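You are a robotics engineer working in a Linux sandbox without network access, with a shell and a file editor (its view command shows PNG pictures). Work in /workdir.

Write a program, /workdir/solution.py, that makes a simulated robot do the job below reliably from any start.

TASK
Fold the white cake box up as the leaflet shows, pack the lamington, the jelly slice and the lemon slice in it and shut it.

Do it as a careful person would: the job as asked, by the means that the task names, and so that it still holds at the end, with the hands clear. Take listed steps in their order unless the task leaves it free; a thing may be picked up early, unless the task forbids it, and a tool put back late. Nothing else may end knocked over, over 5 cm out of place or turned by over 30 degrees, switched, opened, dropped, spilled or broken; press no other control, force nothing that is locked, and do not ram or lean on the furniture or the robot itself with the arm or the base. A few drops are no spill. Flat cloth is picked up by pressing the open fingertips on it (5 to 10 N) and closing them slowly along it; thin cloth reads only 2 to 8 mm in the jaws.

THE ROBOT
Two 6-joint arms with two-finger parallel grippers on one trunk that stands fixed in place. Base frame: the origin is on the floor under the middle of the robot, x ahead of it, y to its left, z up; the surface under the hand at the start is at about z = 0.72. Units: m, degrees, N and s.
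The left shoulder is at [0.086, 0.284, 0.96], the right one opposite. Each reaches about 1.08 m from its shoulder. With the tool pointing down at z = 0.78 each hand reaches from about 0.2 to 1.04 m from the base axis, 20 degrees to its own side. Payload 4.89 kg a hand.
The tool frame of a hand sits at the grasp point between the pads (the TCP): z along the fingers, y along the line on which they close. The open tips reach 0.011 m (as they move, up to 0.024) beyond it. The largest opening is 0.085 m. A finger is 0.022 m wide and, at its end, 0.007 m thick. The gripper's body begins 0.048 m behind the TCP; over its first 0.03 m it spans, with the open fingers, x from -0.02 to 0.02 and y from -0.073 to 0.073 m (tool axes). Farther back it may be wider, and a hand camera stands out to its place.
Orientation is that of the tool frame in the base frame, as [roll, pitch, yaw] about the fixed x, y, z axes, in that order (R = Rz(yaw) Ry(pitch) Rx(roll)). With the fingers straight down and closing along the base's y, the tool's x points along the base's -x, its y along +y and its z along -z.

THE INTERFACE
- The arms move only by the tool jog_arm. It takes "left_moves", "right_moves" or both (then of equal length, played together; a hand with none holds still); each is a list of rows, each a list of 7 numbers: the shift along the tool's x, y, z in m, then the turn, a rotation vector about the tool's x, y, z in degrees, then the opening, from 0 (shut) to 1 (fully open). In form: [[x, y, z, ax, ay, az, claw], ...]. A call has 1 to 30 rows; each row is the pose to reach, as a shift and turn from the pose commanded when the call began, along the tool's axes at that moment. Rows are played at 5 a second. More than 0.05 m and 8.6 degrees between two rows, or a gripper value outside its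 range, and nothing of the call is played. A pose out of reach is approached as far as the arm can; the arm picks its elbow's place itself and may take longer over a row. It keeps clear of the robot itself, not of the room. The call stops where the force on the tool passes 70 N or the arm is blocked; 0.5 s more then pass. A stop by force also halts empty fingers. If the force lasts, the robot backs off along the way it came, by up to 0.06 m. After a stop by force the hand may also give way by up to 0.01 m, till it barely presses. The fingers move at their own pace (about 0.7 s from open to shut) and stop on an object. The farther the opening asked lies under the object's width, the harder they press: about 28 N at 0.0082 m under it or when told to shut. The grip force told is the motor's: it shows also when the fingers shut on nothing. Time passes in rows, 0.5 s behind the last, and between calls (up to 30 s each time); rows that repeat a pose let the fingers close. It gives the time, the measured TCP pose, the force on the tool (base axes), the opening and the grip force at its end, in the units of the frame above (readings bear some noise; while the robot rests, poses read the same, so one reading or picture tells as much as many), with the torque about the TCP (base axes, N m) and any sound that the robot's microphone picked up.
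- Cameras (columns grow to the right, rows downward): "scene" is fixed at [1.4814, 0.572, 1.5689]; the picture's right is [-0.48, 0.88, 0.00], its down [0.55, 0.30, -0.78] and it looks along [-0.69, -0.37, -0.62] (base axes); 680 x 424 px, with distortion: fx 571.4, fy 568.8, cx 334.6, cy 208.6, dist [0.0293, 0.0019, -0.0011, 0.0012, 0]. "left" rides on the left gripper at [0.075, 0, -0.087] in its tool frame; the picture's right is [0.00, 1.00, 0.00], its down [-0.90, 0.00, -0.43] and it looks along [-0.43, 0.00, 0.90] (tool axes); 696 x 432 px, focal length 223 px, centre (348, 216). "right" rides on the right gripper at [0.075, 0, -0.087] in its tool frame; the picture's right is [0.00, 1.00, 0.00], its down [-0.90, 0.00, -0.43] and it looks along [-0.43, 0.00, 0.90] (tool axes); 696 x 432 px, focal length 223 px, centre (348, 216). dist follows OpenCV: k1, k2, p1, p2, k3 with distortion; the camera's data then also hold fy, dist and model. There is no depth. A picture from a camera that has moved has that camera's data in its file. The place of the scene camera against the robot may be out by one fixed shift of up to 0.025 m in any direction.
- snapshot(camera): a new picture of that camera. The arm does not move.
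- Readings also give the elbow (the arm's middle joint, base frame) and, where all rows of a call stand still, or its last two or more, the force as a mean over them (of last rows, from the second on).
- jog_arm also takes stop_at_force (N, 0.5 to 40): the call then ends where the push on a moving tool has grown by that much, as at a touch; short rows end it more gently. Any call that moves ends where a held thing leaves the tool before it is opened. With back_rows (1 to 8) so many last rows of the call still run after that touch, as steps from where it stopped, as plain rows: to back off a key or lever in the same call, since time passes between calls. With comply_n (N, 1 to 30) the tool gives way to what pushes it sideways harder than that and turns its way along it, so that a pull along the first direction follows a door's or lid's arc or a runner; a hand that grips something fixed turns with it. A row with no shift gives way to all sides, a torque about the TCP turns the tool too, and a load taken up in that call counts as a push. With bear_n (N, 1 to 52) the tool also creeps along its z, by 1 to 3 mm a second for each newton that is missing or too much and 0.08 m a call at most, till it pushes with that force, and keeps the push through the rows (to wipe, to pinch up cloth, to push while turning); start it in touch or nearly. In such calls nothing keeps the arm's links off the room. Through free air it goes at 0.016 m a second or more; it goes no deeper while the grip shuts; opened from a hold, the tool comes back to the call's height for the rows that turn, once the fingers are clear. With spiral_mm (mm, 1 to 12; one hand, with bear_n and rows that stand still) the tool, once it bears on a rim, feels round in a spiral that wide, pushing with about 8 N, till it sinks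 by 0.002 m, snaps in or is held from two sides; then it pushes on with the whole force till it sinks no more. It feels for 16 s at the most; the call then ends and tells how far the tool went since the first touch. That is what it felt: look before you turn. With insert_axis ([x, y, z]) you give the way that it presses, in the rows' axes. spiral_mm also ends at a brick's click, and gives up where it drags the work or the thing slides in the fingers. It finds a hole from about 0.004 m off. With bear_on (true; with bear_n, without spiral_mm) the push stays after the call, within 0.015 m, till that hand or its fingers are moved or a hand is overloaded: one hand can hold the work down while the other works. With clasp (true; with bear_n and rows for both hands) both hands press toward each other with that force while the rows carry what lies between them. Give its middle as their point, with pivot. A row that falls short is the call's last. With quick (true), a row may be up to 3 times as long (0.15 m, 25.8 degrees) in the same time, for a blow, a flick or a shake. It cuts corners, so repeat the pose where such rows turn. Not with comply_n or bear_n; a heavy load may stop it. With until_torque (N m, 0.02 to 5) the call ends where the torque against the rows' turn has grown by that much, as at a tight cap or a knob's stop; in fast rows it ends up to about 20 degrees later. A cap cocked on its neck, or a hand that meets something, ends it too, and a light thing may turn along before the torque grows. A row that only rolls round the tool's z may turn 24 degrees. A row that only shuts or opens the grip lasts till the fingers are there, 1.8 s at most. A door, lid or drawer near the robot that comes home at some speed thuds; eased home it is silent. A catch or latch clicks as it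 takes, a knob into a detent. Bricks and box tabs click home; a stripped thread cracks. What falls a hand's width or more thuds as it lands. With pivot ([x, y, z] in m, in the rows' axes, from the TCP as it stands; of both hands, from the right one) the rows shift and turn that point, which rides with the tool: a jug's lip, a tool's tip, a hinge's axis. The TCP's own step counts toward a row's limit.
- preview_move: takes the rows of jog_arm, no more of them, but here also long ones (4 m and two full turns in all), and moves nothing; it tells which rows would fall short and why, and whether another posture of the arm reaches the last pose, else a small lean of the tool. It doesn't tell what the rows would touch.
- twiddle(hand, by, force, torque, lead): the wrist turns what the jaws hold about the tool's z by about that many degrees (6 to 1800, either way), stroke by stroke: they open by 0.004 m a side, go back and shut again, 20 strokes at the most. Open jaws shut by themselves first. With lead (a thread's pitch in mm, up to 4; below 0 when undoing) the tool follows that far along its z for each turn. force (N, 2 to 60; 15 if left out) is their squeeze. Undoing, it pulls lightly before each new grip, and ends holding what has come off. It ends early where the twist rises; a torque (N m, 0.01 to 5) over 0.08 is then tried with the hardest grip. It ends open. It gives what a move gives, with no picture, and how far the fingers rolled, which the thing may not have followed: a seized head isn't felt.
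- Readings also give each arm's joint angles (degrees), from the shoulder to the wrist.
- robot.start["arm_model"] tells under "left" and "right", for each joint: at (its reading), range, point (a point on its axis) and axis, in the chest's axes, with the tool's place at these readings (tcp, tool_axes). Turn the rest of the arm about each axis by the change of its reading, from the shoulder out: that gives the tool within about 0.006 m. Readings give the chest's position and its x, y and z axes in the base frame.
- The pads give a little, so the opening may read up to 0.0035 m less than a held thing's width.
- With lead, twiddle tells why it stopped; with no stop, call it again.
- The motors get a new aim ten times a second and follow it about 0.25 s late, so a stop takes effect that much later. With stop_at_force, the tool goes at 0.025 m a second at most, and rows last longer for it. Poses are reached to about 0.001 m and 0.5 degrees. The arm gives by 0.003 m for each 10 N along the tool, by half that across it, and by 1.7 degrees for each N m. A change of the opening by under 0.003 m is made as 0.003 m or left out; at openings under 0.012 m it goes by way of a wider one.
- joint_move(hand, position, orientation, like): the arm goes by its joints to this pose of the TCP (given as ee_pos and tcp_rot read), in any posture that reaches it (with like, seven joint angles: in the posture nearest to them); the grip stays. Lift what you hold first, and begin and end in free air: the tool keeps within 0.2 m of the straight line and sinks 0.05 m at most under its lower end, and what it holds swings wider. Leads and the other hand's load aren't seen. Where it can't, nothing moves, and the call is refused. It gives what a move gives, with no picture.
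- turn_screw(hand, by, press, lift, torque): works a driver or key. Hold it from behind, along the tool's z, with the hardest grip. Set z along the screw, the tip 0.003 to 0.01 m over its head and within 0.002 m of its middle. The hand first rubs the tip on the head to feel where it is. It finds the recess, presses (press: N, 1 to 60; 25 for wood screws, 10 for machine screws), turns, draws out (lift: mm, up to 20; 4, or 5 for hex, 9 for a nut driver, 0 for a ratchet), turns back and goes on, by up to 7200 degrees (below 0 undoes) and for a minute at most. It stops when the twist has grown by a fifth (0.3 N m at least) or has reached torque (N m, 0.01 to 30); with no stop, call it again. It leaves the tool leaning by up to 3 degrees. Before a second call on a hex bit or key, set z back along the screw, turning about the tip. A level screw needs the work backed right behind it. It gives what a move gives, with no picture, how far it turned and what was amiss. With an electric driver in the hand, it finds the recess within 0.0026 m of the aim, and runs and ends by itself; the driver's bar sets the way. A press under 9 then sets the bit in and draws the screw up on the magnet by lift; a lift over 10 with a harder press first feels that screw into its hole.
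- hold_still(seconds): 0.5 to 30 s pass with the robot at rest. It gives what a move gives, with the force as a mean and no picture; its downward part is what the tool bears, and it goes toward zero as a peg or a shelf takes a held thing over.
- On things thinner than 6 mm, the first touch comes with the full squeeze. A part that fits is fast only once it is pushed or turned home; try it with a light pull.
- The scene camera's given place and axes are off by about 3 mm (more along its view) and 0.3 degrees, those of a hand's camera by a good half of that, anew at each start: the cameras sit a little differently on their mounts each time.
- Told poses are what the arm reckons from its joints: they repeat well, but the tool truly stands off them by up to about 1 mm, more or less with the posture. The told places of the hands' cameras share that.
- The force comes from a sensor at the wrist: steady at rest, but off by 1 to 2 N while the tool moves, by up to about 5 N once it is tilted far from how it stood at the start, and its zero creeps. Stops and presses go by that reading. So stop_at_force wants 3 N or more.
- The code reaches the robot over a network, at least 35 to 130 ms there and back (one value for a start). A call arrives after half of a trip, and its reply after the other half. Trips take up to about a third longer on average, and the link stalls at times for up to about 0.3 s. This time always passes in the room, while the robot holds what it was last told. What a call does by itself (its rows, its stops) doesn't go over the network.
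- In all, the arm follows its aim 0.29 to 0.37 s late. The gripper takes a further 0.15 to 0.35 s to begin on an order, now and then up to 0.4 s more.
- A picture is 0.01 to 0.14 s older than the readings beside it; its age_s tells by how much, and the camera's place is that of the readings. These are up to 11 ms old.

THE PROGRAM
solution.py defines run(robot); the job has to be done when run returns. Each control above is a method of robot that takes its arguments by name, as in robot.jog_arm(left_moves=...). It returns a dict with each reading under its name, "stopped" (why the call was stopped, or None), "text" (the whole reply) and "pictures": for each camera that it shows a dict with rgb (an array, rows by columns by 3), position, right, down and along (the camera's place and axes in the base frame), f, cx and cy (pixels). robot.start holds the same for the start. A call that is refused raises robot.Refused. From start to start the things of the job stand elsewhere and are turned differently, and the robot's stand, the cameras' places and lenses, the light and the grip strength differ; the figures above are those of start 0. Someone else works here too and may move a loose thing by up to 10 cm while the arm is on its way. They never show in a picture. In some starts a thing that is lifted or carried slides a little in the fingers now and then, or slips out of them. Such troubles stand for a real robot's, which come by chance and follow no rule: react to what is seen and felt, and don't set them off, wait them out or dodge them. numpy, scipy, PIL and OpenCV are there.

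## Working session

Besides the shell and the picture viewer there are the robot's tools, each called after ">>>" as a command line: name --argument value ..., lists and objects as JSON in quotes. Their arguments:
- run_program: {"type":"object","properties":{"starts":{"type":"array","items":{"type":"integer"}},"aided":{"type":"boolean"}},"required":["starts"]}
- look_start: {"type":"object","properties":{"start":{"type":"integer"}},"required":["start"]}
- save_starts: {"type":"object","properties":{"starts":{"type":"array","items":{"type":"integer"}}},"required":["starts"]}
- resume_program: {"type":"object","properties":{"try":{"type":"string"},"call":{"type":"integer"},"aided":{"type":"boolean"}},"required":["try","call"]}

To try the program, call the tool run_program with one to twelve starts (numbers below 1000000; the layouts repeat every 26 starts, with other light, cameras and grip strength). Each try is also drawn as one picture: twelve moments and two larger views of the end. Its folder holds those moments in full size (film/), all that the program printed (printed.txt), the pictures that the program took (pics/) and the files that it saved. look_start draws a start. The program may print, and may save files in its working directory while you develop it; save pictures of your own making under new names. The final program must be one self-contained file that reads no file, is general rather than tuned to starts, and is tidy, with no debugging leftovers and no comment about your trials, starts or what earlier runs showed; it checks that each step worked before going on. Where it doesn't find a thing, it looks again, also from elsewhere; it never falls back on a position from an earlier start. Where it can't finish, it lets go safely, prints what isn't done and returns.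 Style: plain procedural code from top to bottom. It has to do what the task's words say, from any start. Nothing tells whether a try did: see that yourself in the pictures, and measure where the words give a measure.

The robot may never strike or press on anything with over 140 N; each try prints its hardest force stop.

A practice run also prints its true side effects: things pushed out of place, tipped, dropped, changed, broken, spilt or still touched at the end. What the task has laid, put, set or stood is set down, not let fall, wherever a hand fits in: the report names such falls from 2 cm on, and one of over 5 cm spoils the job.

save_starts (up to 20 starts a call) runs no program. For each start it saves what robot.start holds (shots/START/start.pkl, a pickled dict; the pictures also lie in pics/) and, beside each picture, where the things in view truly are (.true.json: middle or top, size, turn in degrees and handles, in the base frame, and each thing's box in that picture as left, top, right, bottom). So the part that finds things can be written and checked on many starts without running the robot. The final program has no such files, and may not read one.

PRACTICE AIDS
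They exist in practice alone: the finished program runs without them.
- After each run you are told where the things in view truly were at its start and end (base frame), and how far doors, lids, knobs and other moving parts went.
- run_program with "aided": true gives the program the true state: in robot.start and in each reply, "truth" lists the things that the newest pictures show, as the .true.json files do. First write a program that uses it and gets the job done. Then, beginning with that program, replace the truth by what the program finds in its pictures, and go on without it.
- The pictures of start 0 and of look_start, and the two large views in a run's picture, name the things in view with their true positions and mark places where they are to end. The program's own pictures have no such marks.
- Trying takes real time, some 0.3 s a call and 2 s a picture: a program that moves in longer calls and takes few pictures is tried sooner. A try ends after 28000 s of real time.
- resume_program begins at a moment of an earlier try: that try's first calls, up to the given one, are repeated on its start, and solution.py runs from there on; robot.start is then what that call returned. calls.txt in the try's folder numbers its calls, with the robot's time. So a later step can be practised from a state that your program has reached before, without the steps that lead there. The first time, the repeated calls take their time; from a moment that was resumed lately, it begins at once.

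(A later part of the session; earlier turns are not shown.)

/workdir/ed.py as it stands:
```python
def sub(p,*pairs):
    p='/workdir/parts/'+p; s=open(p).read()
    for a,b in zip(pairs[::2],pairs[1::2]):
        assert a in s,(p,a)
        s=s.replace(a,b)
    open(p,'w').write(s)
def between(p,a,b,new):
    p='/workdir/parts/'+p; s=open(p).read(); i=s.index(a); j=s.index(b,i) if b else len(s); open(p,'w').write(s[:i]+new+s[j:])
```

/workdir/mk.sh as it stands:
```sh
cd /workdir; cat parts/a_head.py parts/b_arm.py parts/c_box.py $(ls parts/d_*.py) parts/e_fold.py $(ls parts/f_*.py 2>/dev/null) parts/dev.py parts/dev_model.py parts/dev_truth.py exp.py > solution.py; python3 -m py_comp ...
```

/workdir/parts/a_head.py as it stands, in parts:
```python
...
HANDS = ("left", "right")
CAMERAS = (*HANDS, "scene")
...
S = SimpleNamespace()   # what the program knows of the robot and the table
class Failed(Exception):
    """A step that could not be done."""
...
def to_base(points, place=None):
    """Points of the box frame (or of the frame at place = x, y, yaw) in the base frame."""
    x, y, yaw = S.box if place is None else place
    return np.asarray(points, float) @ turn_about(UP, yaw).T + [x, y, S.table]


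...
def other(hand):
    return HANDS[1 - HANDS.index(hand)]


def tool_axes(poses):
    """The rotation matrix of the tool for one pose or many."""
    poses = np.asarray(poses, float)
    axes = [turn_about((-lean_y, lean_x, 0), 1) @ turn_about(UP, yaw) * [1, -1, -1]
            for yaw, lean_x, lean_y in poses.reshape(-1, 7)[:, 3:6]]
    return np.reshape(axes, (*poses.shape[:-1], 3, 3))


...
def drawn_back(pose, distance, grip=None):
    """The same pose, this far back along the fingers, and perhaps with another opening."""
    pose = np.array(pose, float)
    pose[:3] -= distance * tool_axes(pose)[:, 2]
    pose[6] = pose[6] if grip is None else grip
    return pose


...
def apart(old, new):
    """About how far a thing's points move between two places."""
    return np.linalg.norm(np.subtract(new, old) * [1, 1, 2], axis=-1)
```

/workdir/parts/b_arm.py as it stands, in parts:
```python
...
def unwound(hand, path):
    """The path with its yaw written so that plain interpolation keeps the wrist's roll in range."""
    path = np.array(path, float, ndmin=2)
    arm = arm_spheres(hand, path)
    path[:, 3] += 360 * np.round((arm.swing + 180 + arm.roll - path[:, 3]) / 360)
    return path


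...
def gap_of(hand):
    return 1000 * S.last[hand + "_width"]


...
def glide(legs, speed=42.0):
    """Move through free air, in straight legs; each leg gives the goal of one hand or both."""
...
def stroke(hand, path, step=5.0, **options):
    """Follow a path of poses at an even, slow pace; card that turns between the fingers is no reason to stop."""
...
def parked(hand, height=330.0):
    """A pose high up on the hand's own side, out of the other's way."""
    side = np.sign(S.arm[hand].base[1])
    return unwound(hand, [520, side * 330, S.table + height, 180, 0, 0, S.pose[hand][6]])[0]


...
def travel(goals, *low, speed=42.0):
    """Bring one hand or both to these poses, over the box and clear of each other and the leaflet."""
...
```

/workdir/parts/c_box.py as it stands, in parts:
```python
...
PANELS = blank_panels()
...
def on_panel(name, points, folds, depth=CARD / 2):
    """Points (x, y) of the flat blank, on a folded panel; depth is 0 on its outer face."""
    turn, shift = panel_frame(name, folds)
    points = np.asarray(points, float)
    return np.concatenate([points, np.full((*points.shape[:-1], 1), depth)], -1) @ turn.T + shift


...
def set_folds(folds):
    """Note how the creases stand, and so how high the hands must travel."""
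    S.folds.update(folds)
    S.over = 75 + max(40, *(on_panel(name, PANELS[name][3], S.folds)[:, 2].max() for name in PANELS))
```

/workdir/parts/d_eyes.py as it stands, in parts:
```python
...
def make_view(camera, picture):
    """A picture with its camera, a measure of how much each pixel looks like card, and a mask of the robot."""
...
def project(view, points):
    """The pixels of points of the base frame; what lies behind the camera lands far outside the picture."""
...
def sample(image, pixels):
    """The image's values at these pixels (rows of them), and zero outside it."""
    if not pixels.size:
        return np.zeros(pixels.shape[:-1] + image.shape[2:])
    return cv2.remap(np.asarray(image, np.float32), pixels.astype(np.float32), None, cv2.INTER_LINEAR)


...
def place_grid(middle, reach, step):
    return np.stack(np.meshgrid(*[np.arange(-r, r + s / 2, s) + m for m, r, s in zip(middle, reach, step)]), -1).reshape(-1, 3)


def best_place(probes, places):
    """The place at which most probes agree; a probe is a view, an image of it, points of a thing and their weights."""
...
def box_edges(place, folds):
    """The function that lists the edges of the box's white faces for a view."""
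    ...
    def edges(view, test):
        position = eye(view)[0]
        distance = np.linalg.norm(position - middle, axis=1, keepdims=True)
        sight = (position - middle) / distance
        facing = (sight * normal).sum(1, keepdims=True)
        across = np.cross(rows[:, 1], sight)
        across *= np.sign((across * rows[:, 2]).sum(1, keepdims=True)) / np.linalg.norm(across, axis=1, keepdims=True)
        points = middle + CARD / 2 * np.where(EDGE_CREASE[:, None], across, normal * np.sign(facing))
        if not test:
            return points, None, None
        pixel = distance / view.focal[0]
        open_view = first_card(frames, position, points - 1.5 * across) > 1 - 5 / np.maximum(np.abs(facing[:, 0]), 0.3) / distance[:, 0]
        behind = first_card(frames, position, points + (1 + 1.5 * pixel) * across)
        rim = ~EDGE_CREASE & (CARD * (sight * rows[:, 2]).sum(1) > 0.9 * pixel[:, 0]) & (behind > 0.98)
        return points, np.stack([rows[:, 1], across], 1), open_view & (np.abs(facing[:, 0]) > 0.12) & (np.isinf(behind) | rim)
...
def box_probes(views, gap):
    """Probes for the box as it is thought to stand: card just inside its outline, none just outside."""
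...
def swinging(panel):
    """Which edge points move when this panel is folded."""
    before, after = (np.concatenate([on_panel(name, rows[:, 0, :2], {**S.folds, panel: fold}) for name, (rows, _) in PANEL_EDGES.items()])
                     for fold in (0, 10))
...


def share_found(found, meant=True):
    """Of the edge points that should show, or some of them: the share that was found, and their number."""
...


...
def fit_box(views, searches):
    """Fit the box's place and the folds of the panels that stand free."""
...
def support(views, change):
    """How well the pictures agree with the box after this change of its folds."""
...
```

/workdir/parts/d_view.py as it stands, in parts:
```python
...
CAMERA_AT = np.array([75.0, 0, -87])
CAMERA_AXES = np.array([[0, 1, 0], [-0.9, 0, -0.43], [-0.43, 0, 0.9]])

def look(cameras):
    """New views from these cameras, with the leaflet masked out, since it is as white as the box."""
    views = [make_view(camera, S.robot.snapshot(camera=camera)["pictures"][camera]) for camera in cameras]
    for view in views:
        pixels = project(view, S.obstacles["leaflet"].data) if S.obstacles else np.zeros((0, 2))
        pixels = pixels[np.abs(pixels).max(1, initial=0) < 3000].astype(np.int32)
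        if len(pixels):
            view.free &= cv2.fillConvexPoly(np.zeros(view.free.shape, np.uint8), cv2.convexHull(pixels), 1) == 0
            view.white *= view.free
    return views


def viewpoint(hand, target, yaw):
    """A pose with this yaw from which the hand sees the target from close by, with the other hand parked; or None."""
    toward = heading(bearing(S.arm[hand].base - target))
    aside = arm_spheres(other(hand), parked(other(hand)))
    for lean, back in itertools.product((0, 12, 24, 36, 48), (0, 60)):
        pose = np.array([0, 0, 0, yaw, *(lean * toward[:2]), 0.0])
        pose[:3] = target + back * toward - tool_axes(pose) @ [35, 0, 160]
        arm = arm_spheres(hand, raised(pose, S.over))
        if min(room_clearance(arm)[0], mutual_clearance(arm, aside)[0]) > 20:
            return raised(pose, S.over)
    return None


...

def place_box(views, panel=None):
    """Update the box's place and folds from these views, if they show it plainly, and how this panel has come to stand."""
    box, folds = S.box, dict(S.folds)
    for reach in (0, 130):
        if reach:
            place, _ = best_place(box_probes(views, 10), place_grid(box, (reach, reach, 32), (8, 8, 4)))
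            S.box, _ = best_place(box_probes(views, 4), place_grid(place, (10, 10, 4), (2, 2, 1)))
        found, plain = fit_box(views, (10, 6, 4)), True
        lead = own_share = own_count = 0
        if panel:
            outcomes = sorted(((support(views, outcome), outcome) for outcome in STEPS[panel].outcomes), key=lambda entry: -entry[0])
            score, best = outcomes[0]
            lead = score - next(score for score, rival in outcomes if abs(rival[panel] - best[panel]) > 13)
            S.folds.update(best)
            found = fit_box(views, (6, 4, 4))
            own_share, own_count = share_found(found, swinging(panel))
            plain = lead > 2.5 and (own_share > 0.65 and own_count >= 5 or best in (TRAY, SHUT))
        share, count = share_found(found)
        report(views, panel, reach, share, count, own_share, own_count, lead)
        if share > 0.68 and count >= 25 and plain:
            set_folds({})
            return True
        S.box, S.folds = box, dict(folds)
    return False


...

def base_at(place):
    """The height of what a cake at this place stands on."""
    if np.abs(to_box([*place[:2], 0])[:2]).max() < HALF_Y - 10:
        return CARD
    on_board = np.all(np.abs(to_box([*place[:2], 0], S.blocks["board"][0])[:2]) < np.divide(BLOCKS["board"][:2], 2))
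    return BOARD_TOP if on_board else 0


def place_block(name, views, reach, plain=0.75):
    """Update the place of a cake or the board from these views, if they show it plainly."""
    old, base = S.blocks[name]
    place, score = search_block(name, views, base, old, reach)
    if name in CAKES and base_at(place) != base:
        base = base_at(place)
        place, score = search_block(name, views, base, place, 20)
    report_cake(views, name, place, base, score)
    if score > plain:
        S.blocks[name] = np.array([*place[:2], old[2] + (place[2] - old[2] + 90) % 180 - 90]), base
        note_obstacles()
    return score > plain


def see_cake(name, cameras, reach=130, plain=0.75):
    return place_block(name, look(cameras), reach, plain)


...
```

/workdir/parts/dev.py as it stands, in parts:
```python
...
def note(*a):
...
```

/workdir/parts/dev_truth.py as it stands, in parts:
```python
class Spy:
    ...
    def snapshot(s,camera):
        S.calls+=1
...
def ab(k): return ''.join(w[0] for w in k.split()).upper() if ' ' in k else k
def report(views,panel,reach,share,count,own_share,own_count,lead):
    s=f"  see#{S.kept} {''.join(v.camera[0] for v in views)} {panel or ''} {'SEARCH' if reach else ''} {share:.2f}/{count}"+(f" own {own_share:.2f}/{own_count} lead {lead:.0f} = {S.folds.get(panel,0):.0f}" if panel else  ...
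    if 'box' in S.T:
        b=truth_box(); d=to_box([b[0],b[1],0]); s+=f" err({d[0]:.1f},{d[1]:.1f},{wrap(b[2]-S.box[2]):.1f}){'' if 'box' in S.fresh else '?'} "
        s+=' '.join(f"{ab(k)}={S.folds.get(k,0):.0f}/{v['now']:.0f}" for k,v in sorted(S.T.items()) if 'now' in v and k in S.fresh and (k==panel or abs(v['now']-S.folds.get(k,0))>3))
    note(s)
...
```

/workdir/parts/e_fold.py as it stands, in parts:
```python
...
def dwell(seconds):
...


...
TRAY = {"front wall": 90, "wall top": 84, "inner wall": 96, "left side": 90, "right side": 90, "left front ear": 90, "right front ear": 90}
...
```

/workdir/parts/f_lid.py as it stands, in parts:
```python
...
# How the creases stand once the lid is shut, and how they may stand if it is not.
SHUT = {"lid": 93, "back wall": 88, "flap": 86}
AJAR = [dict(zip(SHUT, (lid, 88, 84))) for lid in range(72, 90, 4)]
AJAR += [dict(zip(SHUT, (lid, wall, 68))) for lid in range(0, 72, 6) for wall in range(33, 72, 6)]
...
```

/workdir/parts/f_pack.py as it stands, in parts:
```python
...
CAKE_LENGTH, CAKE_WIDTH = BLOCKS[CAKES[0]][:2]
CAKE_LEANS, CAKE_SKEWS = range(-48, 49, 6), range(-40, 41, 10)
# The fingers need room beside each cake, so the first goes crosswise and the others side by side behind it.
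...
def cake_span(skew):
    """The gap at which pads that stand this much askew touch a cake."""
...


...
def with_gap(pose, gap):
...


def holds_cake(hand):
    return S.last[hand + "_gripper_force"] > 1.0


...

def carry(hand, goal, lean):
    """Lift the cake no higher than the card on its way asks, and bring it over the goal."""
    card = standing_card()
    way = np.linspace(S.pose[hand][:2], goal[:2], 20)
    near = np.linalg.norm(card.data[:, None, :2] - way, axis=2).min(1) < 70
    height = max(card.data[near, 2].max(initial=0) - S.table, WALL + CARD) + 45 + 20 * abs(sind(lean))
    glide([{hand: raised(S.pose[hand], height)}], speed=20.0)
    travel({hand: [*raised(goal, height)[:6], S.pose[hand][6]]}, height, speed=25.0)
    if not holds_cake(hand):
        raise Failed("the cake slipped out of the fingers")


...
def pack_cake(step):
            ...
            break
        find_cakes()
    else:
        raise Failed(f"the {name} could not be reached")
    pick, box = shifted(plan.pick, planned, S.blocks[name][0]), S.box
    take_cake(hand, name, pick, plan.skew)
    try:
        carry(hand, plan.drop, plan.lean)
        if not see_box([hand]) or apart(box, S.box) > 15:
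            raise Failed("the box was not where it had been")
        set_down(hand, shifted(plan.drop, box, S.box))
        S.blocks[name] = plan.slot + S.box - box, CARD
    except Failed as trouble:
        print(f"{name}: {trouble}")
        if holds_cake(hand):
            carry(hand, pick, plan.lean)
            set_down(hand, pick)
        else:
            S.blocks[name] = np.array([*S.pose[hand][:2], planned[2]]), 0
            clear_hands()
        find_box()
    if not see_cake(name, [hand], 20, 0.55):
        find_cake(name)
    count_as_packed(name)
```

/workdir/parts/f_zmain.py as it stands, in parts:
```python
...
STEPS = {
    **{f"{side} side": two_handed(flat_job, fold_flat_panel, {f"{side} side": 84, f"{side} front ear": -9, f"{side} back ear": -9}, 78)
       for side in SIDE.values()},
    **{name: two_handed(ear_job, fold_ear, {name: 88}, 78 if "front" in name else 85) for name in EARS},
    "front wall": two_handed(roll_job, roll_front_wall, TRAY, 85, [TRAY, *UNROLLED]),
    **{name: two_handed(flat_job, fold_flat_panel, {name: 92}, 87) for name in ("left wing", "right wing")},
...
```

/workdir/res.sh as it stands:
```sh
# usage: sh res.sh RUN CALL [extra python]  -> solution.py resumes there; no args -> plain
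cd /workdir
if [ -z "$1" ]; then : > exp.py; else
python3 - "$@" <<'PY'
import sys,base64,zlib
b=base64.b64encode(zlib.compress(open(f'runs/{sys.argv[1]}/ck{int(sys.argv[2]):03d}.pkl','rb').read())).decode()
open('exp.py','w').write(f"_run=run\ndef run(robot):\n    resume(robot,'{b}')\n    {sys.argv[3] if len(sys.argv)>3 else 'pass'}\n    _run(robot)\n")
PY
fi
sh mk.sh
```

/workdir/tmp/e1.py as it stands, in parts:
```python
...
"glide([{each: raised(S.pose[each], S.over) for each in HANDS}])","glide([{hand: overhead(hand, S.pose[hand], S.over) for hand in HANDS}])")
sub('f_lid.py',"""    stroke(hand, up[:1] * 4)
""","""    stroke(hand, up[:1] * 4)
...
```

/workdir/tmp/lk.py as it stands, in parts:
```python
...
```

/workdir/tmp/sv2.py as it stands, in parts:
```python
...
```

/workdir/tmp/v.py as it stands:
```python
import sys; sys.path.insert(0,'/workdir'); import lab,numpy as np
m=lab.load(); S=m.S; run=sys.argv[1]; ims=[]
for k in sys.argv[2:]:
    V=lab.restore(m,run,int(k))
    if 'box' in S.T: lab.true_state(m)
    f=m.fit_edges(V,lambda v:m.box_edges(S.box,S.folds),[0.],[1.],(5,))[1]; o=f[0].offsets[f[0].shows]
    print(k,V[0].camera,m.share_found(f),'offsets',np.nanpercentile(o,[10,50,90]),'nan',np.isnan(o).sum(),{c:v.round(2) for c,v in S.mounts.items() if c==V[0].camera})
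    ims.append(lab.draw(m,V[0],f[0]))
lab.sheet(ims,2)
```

```bash
cd /workdir && grep -n "see#\|choice\|CHECK" runs/041_start44/printed.txt | sed -n '22,75p' | cut -c1-190; python3 tmp/v.py 041_start44 44 46 50 56
```

```text
33:223   see#29 r   1.00/71 err(-1.7,-0.3,-0.1) 
35:252   see#30 l left front ear  0.96/89 own 0.82/11 lead 4 = 89 err(-1.1,1.2,0.2) LFE=89/88
36:252 CHECKPOINT right front ear 99
37:252 right front ear choice 23 right (270, 12) hold [-45.  45.  29.] 270.0 [10.  7.]
38:258   see#32 lr   0.98/301 err(-0.3,0.4,0.1) 
39:266   see#33 r   0.96/128 err(-1.0,-0.2,-0.3) 
41:294   see#34 l right front ear  1.00/104 own 1.00/11 lead 8 = 90 err(0.3,0.2,0.2) RFE=90/90
42:294 CHECKPOINT left back ear 116
43:294 left back ear choice 12 left (270, 12) hold [ 45. -40.  27.] 45.0 [0. 0.]
44:302   see#36 lr   0.98/207 err(-0.1,-0.4,0.1) 
45:310   see#37 l   0.95/108 err(-0.2,0.3,0.1) 
47:340   see#38 l left back ear  0.97/113 own 1.00/4 lead 2 = 92 err(1.1,1.9,0.0) LBE=92/91
48:340   see#38 l left back ear SEARCH 0.97/113 own 1.00/4 lead 2 = 92 err(1.1,1.9,0.0) LBE=92/91
49:340   see#40 ls left back ear  0.93/344 own 1.00/15 lead 12 = 93 err(1.0,1.1,-0.1) LBE=93/91
50:340 CHECKPOINT right back ear 135
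51:340 right back ear choice 19 left (90, 12) hold [39. 30. 30.] 0.0 [ 13. -18.]
52:348   see#42 lr   0.97/208 err(0.1,1.6,-0.1) 
53:356   see#43 l   0.97/109 err(0.5,1.8,-0.0) 
55:385   see#44 r right back ear  0.97/115 own 0.00/0 lead 0 = -8 err(0.1,0.6,0.0) RBE=-8/93
56:385   see#44 r right back ear SEARCH 0.97/115 own 0.00/0 lead 0 = -8 err(0.1,0.6,0.0) RBE=-8/93
57:385   see#46 rs right back ear  0.94/379 own 1.00/6 lead 4 = 3 err(0.2,-0.0,-0.1) RBE=3/93
58:385 CHECKPOINT right back ear 154
59:385 right back ear choice 18 left (90, 12) hold [39. 30. 30.] 0.0 [ 13. -18.]
60:394   see#48 lr   0.93/197 err(-0.7,0.9,-0.2) RBE=7/93
61:402   see#49 l   0.95/100 err(0.3,1.9,0.1) RBE=10/93
63:430   see#50 r right back ear  0.96/116 own 0.33/3 lead 1 = 97 err(0.4,0.6,0.2) RBE=97/96
64:430   see#50 r right back ear SEARCH 0.97/116 own 0.67/3 lead 0 = 97 err(0.4,0.6,0.2) RBE=97/96
65:430   see#52 rs right back ear  0.94/378 own 1.00/6 lead 4 = 3 err(0.5,0.1,0.1) RBE=3/96
66:430 CHECKPOINT right back ear 172
67:430 right back ear choice 18 left (90, 12) hold [39. 30. 30.] 0.0 [ 13. -18.]
68:440   see#54 lr   0.90/196 err(-0.3,0.8,-0.2) RBE=8/96
69:448   see#55 l   0.95/100 err(0.1,1.9,0.0) RBE=11/96
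71:476   see#56 r right back ear  0.96/120 own 0.33/3 lead 0 = 97 err(0.4,0.1,0.1) RBE=97/96
72:476   see#56 r right back ear SEARCH 0.96/121 own 0.50/4 lead 0 = 96 err(0.4,0.1,0.1) RBE=96/96
73:476   see#58 rs right back ear  0.94/381 own 1.00/6 lead 4 = 2 err(0.5,-0.3,0.1) RBE=2/96
74:476 CHECKPOINT right back ear 190
75:476 right back ear choice 18 left (90, 12) hold [39. 30. 30.] 0.0 [ 13. -18.]
76:485   see#60 lr   0.84/198 err(-0.3,0.6,-0.1) RBE=8/96
77:493   see#61 l   0.94/100 err(0.3,1.7,0.1) RBE=11/96
79:521   see#62 r right back ear  0.96/120 own 0.50/4 lead 0 = 97 err(0.8,0.3,0.3) RBE=97/96
80:521   see#62 r right back ear SEARCH 0.97/119 own 0.67/3 lead 0 = 97 err(0.8,0.3,0.3) RBE=97/96
81:521   see#64 rs right back ear  0.94/380 own 1.00/6 lead 4 = 3 err(0.7,-0.1,0.1) RBE=3/96
44 right (np.float64(0.9661016949152542), np.int64(118)) offsets [-0.8 -0.2  0.5] nan 1 {'right': array([ 0.2,  0.5, -0.6, -0.3, -0.1, -0.1])}
46 scene (np.float64(0.9176470588235294), np.int64(255)) offsets [-1.  -0.2  0.3] nan 19 {'scene': array([-13.4,   4.7,  -8.6,   0.1,   0.1,   0.1])}
50 right (np.float64(0.9655172413793104), np.int64(116)) offsets [-0.7  0.   0.7] nan 1 {'right': array([ 0.2,  0.5, -0.6, -0.3, -0.1, -0.1])}
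56 right (np.float64(0.9663865546218487), np.int64(119)) offsets [-0.5  0.2  0.8] nan 2 {'right': array([ 0.2,  0.5, -0.6, -0.3, -0.1, -0.1])}
```

View /workdir/tmp/m.png

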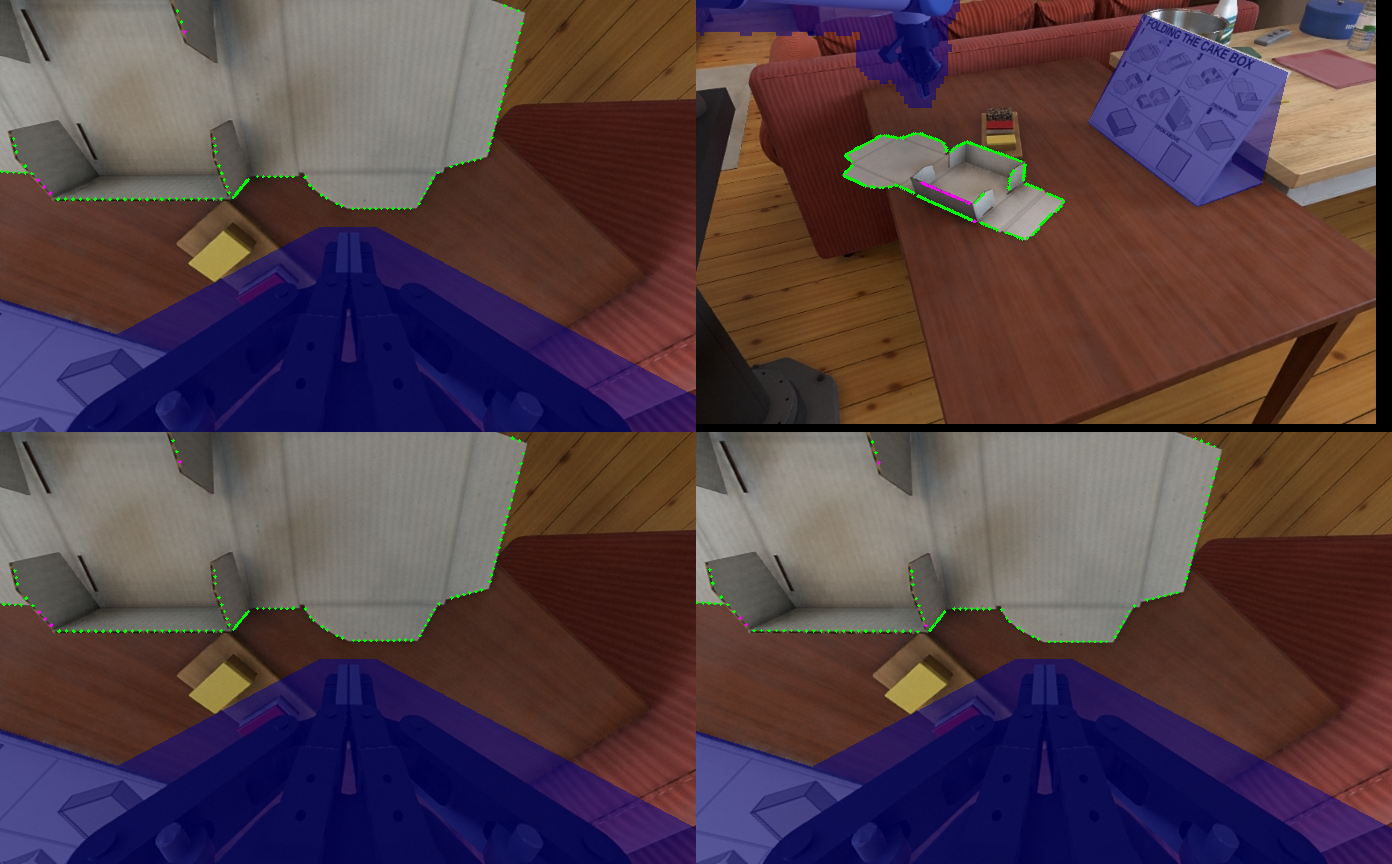

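```bash
cd /workdir && cat tmp/vp.py; python3 tmp/vp.py 041_start44 44 "right back ear" | head -20;  grep -n "see#\|choice\|CHECK" runs/041_start28/printed.txt | tail -32 | cut -c1-200; python3 tmp/v.py 041_start28 94 97 100 75
```

```text
import sys; sys.path.insert(0,'/workdir'); import lab,numpy as np,itertools,time
m=lab.load(); S=m.S
lab.restore(m,sys.argv[1],int(sys.argv[2])); t=time.time()
for h,p in itertools.islice(m.viewpoints(sys.argv[3]),5): print(h,m.to_box(p[:3]+m.tool_axes(p)@m.CAMERA_AT),p[3]-S.box[2],p[4:6],time.time()-t)
right [-194.1   15.3  247. ] 270.0 [-0. -0.] 0.46234607696533203
right [-44.1  55.3 247. ] 0.0 [-0. -0.] 0.46280550956726074
right [ 25.9 -94.7 247. ] 270.0 [-0. -0.] 0.46305131912231445
right [-194.1  -94.7  247. ] 270.0 [-0. -0.] 0.46325254440307617
right [-124.1 -164.7  247. ] 180.0 [-0. -0.] 0.4634425640106201
142:779   see#74 lemon slice [918.  113.5  -9.5] base 10 score 1.00 err [-1.   0.5 -0.5] z [0.73, 0.753] tilt 0
144:794   see#75 l   0.53/34 err(1.4,-1.6,-0.0) 
145:794   see#75 l  SEARCH 0.46/46 err(43.3,0.5,4.4) 
148:814   see#76 l   0.90/134 err(0.4,-0.4,-0.1) 
149:814   see#77 lemon slice [915.5 107.  -14.5] base 10 score -0.00 err [2.5 7.  4.5] z [0.73, 0.753] tilt 0
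150:817   see#79 lemon slice [918.  114.5 -10.5] base 10 score 1.00 err [ 0.  -0.5  0.5] z [0.73, 0.753] tilt 0
151:817 CHECKPOINT cakes 341
154:820   see#80 lemon slice [917.5 113.5  -9.5] base 10 score 1.00 err [ 0.5  0.5 -0.5] z [0.73, 0.753] tilt 0
157:836   see#81 l   0.68/34 err(0.4,-0.6,1.6) 
158:836   see#81 l  SEARCH 0.40/50 err(27.5,-0.2,1.8) 
161:856   see#82 l   0.89/133 err(0.2,-0.2,-0.1) 
162:856   see#83 lemon slice [912.  122.  -18.5] base 10 score 0.00 err [ 6.  -8.   8.5] z [0.73, 0.753] tilt 0
163:859   see#85 lemon slice [919.5 114.   -9.5] base 10 score 1.00 err [-1.5  0.  -0.5] z [0.73, 0.753] tilt 0
164:859 CHECKPOINT cakes 362
167:863   see#86 lemon slice [917.  113.5  -9.5] base 10 score 1.00 err [ 1.   0.5 -0.5] z [0.73, 0.753] tilt 0
170:879   see#87 l   0.69/35 err(0.2,-0.7,1.7) 
172:890   see#88 lemon slice [587.7  87.7  11.5] base 3.0 score 1.00 err [ 0.3  0.3 -0.5] z [0.723, 0.746] tilt 0
173:890 CHECKPOINT lid 377
175:900   see#89 l   0.95/64 err(0.6,1.3,0.5) 
176:915   see#90 l   0.90/107 err(-0.2,2.1,0.4) 
177:915 lid choice 4 right (90, 12) hold [96. 79. 78.] 180.0 [-0. 45.]
179:921   see#92 lr   0.94/321 err(-0.3,1.1,0.1) 
180:928   see#93 r   0.82/213 err(2.8,0.5,-0.2) LBE=96/91
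184:963   see#94 r lid  0.98/133 own 0.00/0 lead 21 = 80 err(1.1,0.7,0.1) LBE=96/90 lid=80/93 RBE=93/90 WT=84/87
185:963   see#94 r lid SEARCH 0.98/133 own 0.00/0 lead 21 = 80 err(1.1,0.7,0.1) LBE=96/90 lid=80/93 RBE=93/90 WT=84/87
186:963   see#96 rs lid  0.97/290 own 0.00/0 lead 42 = 80 err(1.2,1.4,0.1) lid=80/93 RBE=93/90 WT=84/87
187:963   see#96 rs lid SEARCH 0.97/290 own 0.00/0 lead 42 = 80 err(1.2,1.4,0.1) lid=80/93 RBE=93/90 WT=84/87
188:978   see#97 l lid  0.96/103 own 0.00/0 lead 18 = 88 err(0.7,-0.1,-0.0)? LBE=96/90 lid=88/93 WT=84/87
189:978   see#97 l lid SEARCH 0.96/103 own 0.00/0 lead 18 = 88 err(0.7,-0.1,-0.0)? LBE=96/90 lid=88/93 WT=84/87
190:978   see#99 ls lid  0.92/255 own 0.00/0 lead 7 = 88 err(1.3,2.1,-0.0)? LBE=96/90 lid=88/93 WT=84/87
191:978   see#99 ls lid SEARCH 0.92/255 own 0.00/0 lead 6 = 88 err(1.3,2.1,-0.0)? LBE=96/90 lid=88/93 WT=84/87
192:984   see#100 l lid  0.78/139 own 0.00/0 lead 10 = 93 err(0.7,1.1,0.1)? lid=93/93 RBE=93/90 WT=84/87
94 right (np.float64(0.5112781954887218), np.int64(133)) offsets [-3.2 -0.8  0.4] nan 17 {'right': array([-1.7, -0.8, -2.7,  0. ,  0. ,  0.1])}
97 left (np.float64(0.7931034482758621), np.int64(116)) offsets [-1.4 -1.2 -0. ] nan 10 {'left': array([ 0.2,  1.2, -0.2, -0.1,  0.1, -0.1])}
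100 left (np.float64(0.7605633802816901), np.int64(142)) offsets [-3.5 -1.   0.3] nan 10 {'left': array([ 0.2,  1.2, -0.2, -0.1,  0.1, -0.1])}
75 left (np.float64(0.9117647058823529), np.int64(34)) offsets [0.2 0.9 2.2] nan 0 {'left': array([ 0.2,  1.2, -0.2, -0.1,  0.1, -0.1])}
```

View /workdir/tmp/m.png

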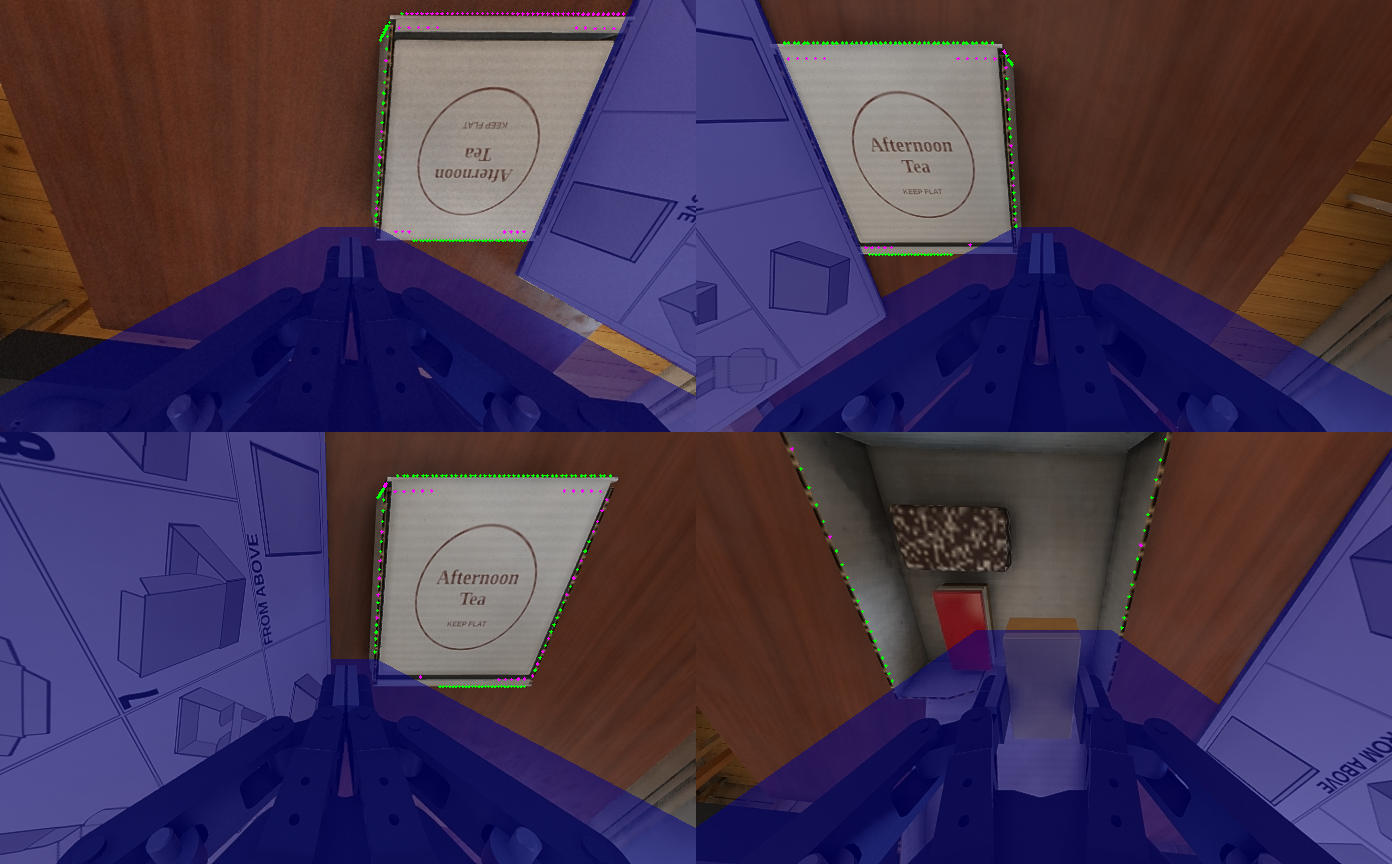

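```bash
cd /workdir && python3 - <<'E'
from ed import *
sub('d_eyes.py','& (behind > 0.98)','& (behind > 1 - 1 / distance[:, 0])')
between('d_view.py','def look(cameras)','def viewpoint(hand','''def leaflet_mask(view):
    """The pixels that the leaflet covers; it is as white as the box."""
    mask = np.zeros(view.free.shape, np.uint8)
    pixels = project(view, S.obstacles["leaflet"].data) if S.obstacles else np.zeros((0, 2))
    pixels = pixels[np.abs(pixels).max(1, initial=0) < 3000].astype(np.int32)
    return (cv2.fillConvexPoly(mask, cv2.convexHull(pixels), 1) if len(pixels) else mask) > 0


def look(cameras):
    """New views from these cameras."""
    views = [make_view(camera, S.robot.snapshot(camera=camera)["pictures"][camera]) for camera in cameras]
    for view in views:
        view.free &= ~leaflet_mask(view)
        view.white *= view.free
    return views


''')
between('d_view.py','def place_box(','def base_at','''def place_panel(views, panel):
    """Find how a panel has come to stand; tell whether the views show that plainly, the more so if it is a surprise."""
    step = STEPS[panel]
    scores = np.array([support(views, outcome) + 2.5 * (step.need <= outcome[panel] < step.after[panel] + 13) for outcome in step.outcomes])
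    best = step.outcomes[scores.argmax()]
    lead = scores.max() - max(score for score, rival in zip(scores, step.outcomes) if abs(rival[panel] - best[panel]) > 13)
    S.folds.update(best)
    share, count = share_found(fit_box(views, (6, 4, 4)), swinging(panel))
    note(f"    own {share:.2f}/{count} lead {lead:.1f} = {S.folds[panel]:.0f}")
    return lead > 5.5 and (share > 0.65 and count >= 6 or best in (TRAY, SHUT))


def place_box(views, panel=None):
    """Update the box's place and folds from these views, if they show it plainly, and this panel of it."""
    box, folds = S.box, dict(S.folds)
    for reach in (0, 130):
        if reach:
            place, _ = best_place(box_probes(views, 10), place_grid(box, (reach, reach, 32), (8, 8, 4)))
            S.box, _ = best_place(box_probes(views, 4), place_grid(place, (10, 10, 4), (2, 2, 1)))
        found, plain = fit_box(views, (10, 6, 4)), True
        if panel:
            plain, found = place_panel(views, panel), fit_box(views, (4,))
        share, count = share_found(found)
        report(views, panel, reach, share, count)
        if share > 0.68 and count >= 40 and plain:
            set_folds({})
            return True
        S.box, S.folds = box, dict(folds)
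        if share > 0.9:
            break
    return False


def see_box(cameras, panel=None):
    return place_box(look(cameras), panel)


def viewpoints(panel):
    """Hands and poses from which the box would show best, and whether this panel has sprung back; unlike each other."""
    own = swinging(panel)
    shapes = [box_edges(S.box, {**S.folds, panel: S.folds.get(panel, 0) + more}) for more in (5, 0, -10)]
    middle, found = on_panel(panel, PANELS[panel][3], S.folds).mean(0) * [1, 1, 0], []
    for hand, yaw, x, y in itertools.product(HANDS, (0, 90, 180, 270), (-110, 0, 110), (-110, 0, 110)):
        pose = viewpoint(hand, to_base(middle + [x, y, 0]), S.box[2] + yaw)
        if pose is None:
            continue
        axes = tool_axes(pose)
        view = SimpleNamespace(camera=hand, position=pose[:3] + axes @ CAMERA_AT, axes=CAMERA_AXES @ axes.T, dist=[0],
                               focal=np.full(2, 223.0), centre=np.array([330, 200]), free=np.ones((200, 660), bool))
        free, seen = ~leaflet_mask(view), []
        for edges in shapes:
            points, _, shows = edges(view, True)
            pixels = project(view, points)
            seen.append((pixels, shows & (sample(free, pixels[None])[0] > 0.99)))
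        (_, beyond), (pixels, shows), (sprung, would_show) = seen
        telling = (beyond & shows & own).sum() + (cKDTree(pixels[shows]).query(sprung[would_show & own])[0] > 5).sum()
        way = np.linalg.norm((unwound(hand, pose)[0] - S.pose[hand])[:4] * [1, 1, 1, 4])
        found.append(SimpleNamespace(hand=hand, pose=pose, position=view.position, telling=telling,
                                     ease=min(shows.sum() / 250, 0.5) - way / 5000))
    while found:
        ample = 1 + 0.8 * max(entry.telling for entry in found)
        best = max(found, key=lambda entry: min(entry.telling / ample, 1) + entry.ease)
        found = [entry for entry in found if np.linalg.norm(entry.position - best.position) > 80]
        yield best.hand, best.pose


def find_box(panel=None):
    """See the box, and this panel of it, from one place after another."""
    views = []
    for hand, pose in itertools.islice(viewpoints(panel or "floor"), 6):
        travel({hand: pose, other(hand): parked(other(hand))})
        views = views[-1:] + look([hand])
        if place_box(views, panel) or place_box(views[-1:] + look(["scene"]), panel):
            return
    raise Failed(f"the box's {panel or 'place'} could not be made out")


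''')
sub('d_view.py','def place_block(name, views, reach, plain=0.75)','def place_block(name, views, reach, plain=0.7)','reach=130, plain=0.75','reach=130, plain=0.7')
sub('dev_truth.py','def report(views,panel,reach,share,count,own_share,own_count,lead):','def report(views,panel,reach,share,count):',
 '''+(f" own {own_share:.2f}/{own_count} lead {lead:.0f} = {S.folds.get(panel,0):.0f}" if panel else '')''','')
sub('f_lid.py','SHUT = {"lid": 93, "back wall": 88, "flap": 86}','SHUT = {"lid": 93, "back wall": 88, "flap": 86, "left back ear": 90, "right back ear": 90}',
 'dict(zip(SHUT, (lid, 88, 84)))','dict(zip(SHUT, (lid, 88, 84, 90, 90)))')
between('f_pack.py','def holds_cake','def carry','''def feels_cake(hand):
    """Whether the fingers press on something; the force is so small that it takes a few readings to tell."""
    forces = []
    for _ in range(4):
        dwell(0.5)
        forces.append(S.last[hand + "_gripper_force"])
    note("  grip", gap_of(hand), forces)
    return np.mean(forces) > 0.75


def holds_cake(hand):
    """Whether the fingers hold a cake, if need be after closing by one more step, which does not crush it yet."""
    if feels_cake(hand):
        return True
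    stroke(hand, [with_gap(S.pose[hand], GRIP - NOTCH)] * 3)
    return feels_cake(hand)


def take_cake(hand, name, pick, skew):
    """Come down astride a cake and close the fingers step by step, till they hold it without denting it."""
    glide([{hand: drawn_back(pick, 55)}], speed=20.0)
    if stroke(hand, [pick], step=4.0, stop_at_force=4):
        raise Failed(f"the fingers met something at the {name}")
    for gap in np.arange(GRIP, cake_span(skew) + 4, NOTCH)[::-1]:
        stroke(hand, [with_gap(pick, gap)] * 3)
    if not holds_cake(hand):
        raise Failed(f"the {name} was not between the fingers")
    S.carrier = hand
    del S.obstacles[name]


''')
sub('f_pack.py','CAKE_LEANS, CAKE_SKEWS','''GRIP, NOTCH = CAKE_WIDTH - 3, 3.1    # the gap that holds a cake with 2 to 3 N, and the least step that the fingers make
CAKE_LEANS, CAKE_SKEWS''') if False else None
s=open('parts/f_pack.py').read().replace('CAKE_LEANS, CAKE_SKEWS = range','GRIP, NOTCH = CAKE_WIDTH - 3, 3.1    # the gap that holds a cake with 2 to 3 N, and the least step that the fingers make\nCAKE_LEANS, CAKE_SKEWS = range'); open('parts/f_pack.py','w').write(s)
sub('f_pack.py','if not see_box([hand]) or apart(box, S.box) > 15:','if not (see_box(HANDS) or see_box(CAMERAS)) or apart(box, S.box) > 15:','see_cake(name, [hand], 20, 0.55)','see_cake(name, [hand], 20, 0.6)')
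E
sh res.sh;  python3 tmp/vp.py 041_start44 44 "right back ear"; python3 tmp/vp.py 041_start28 94 lid; python3 tmp/vp.py 041_start28 94 floor; python3 tmp/w.py 041_start28 94:lid 97:lid 100:lid 95,96:lid 75: ;  python3 tmp/w.py 041_start44 "44:right back ear" "45,46:right back ear" "38:left back ear" "39,40:left back ear" "30:left front ear"
```

```text
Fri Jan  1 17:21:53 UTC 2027
right [-44.1  55.3 247. ] 0.0 [-0. -0.] 0.7312421798706055
right [ 25.9 -94.7 247. ] 270.0 [-0. -0.] 0.7317633628845215
left [-194.1  -14.7  247. ] 90.0 [-0.  0.] 0.7320325374603271
right [-124.1  -54.7  247. ] 180.0 [-0. -0.] 0.7322568893432617
right [-124.1 -164.7  247. ] 180.0 [-0. -0.] 0.7326104640960693
right [ 33.1  -0.  247. ] 0.0 [-0. -0.] 0.7653284072875977
right [-116.9  -40.   247. ] 270.0 [-0. -0.] 0.7658541202545166
left [ -46.9 -110.   247. ] 180.0 [-0.  0.] 0.7661299705505371
left [-46.9  -0.  247. ] 180.0 [-0.  0.] 0.7663545608520508
left [  33.1 -110.   247. ] 0.0 [-0.  0.] 0.7665660381317139
right [ 40. 110. 247.] 0.0 [-0. -0.] 0.7438778877258301
right [ -0. -40. 247.] 270.0 [-0. -0.] 0.7443914413452148
right [  -0. -150.  247.] 270.0 [-0. -0.] 0.744654655456543
left [-40. 110. 247.] 180.0 [-0.  0.] 0.7448832988739014
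right [-70.   0. 247.] 0.0 [-0. -0.] 0.7450947761535645
963     own 0.00/0 lead 19.7 = 93
963   see#94 r lid  0.98/132 err(1.1,0.7,0.2) lid=93/93 WT=84/87
True
978     own 0.00/0 lead 19.4 = 93
978   see#97 l lid  0.95/103 err(0.7,-0.1,-0.0)? lid=93/93 WT=84/87
True
984     own 0.00/0 lead 14.5 = 93
984   see#100 l lid  0.85/128 err(0.7,1.1,0.1)? lid=93/93 WT=84/87
True
963     own 0.00/0 lead 20.9 = 93
963   see#96 rs lid  0.99/282 err(1.2,1.4,0.1) lid=93/93 WT=84/87
True
794   see#75 l   0.53/34 err(1.4,-1.6,-0.0) 
794   see#75 l  SEARCH 0.46/46 err(43.3,0.5,4.4) 
False
385     own 0.67/3 lead 2.2 = 94
385   see#44 r right back ear  0.97/118 err(0.1,0.6,0.0) RBE=94/93
False
385     own 1.00/6 lead 1.5 = 3
385   see#46 rs right back ear  0.94/379 err(0.2,-0.0,-0.1) RBE=2/93
False
340     own 1.00/4 lead 4.9 = 92
340   see#38 l left back ear  0.97/113 err(1.1,1.9,0.0) LBE=92/91
False
340     own 1.00/15 lead 14.1 = 93
340   see#40 ls left back ear  0.93/344 err(1.0,1.1,-0.1) LBE=93/91
True
252     own 0.82/11 lead 6.1 = 89
252   see#30 l left front ear  0.97/89 err(-1.1,1.3,0.2) LFE=89/88
True
```

```bash
cd /workdir
(OMP_NUM_THREADS=1 timeout 300 python3 fake.py 1 5 2>&1 | tail -8 | cut -c1-200) ; sh res.sh
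```

```text
   134 better place right front ear [637.  49. -32.] 10 of 10 135 (array([610.,  40.,  13.]), 'left')
   469 lamington 13 left slot [ -33.    0. -720.] lean 42 skew 0 tilt 0
   504 jelly slice 17 left slot [  32.  -31. -720.] lean 42 skew 0 tilt 0
   542 lemon slice 22 right slot [  32.   31. -720.] lean -36 skew -10 tilt 0
== 5 calls 208 pics 61 sim 589 cpu 16
   436 lamington 25 left slot [  29.   28. -720.] lean 12 skew 0 tilt 0
   468 jelly slice 26 left slot [ -36.   31. -720.] lean 12 skew 0 tilt 0
   503 lemon slice 30 right slot [ -36.  -31. -720.] lean 12 skew 0 tilt 0
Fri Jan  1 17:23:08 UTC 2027
```

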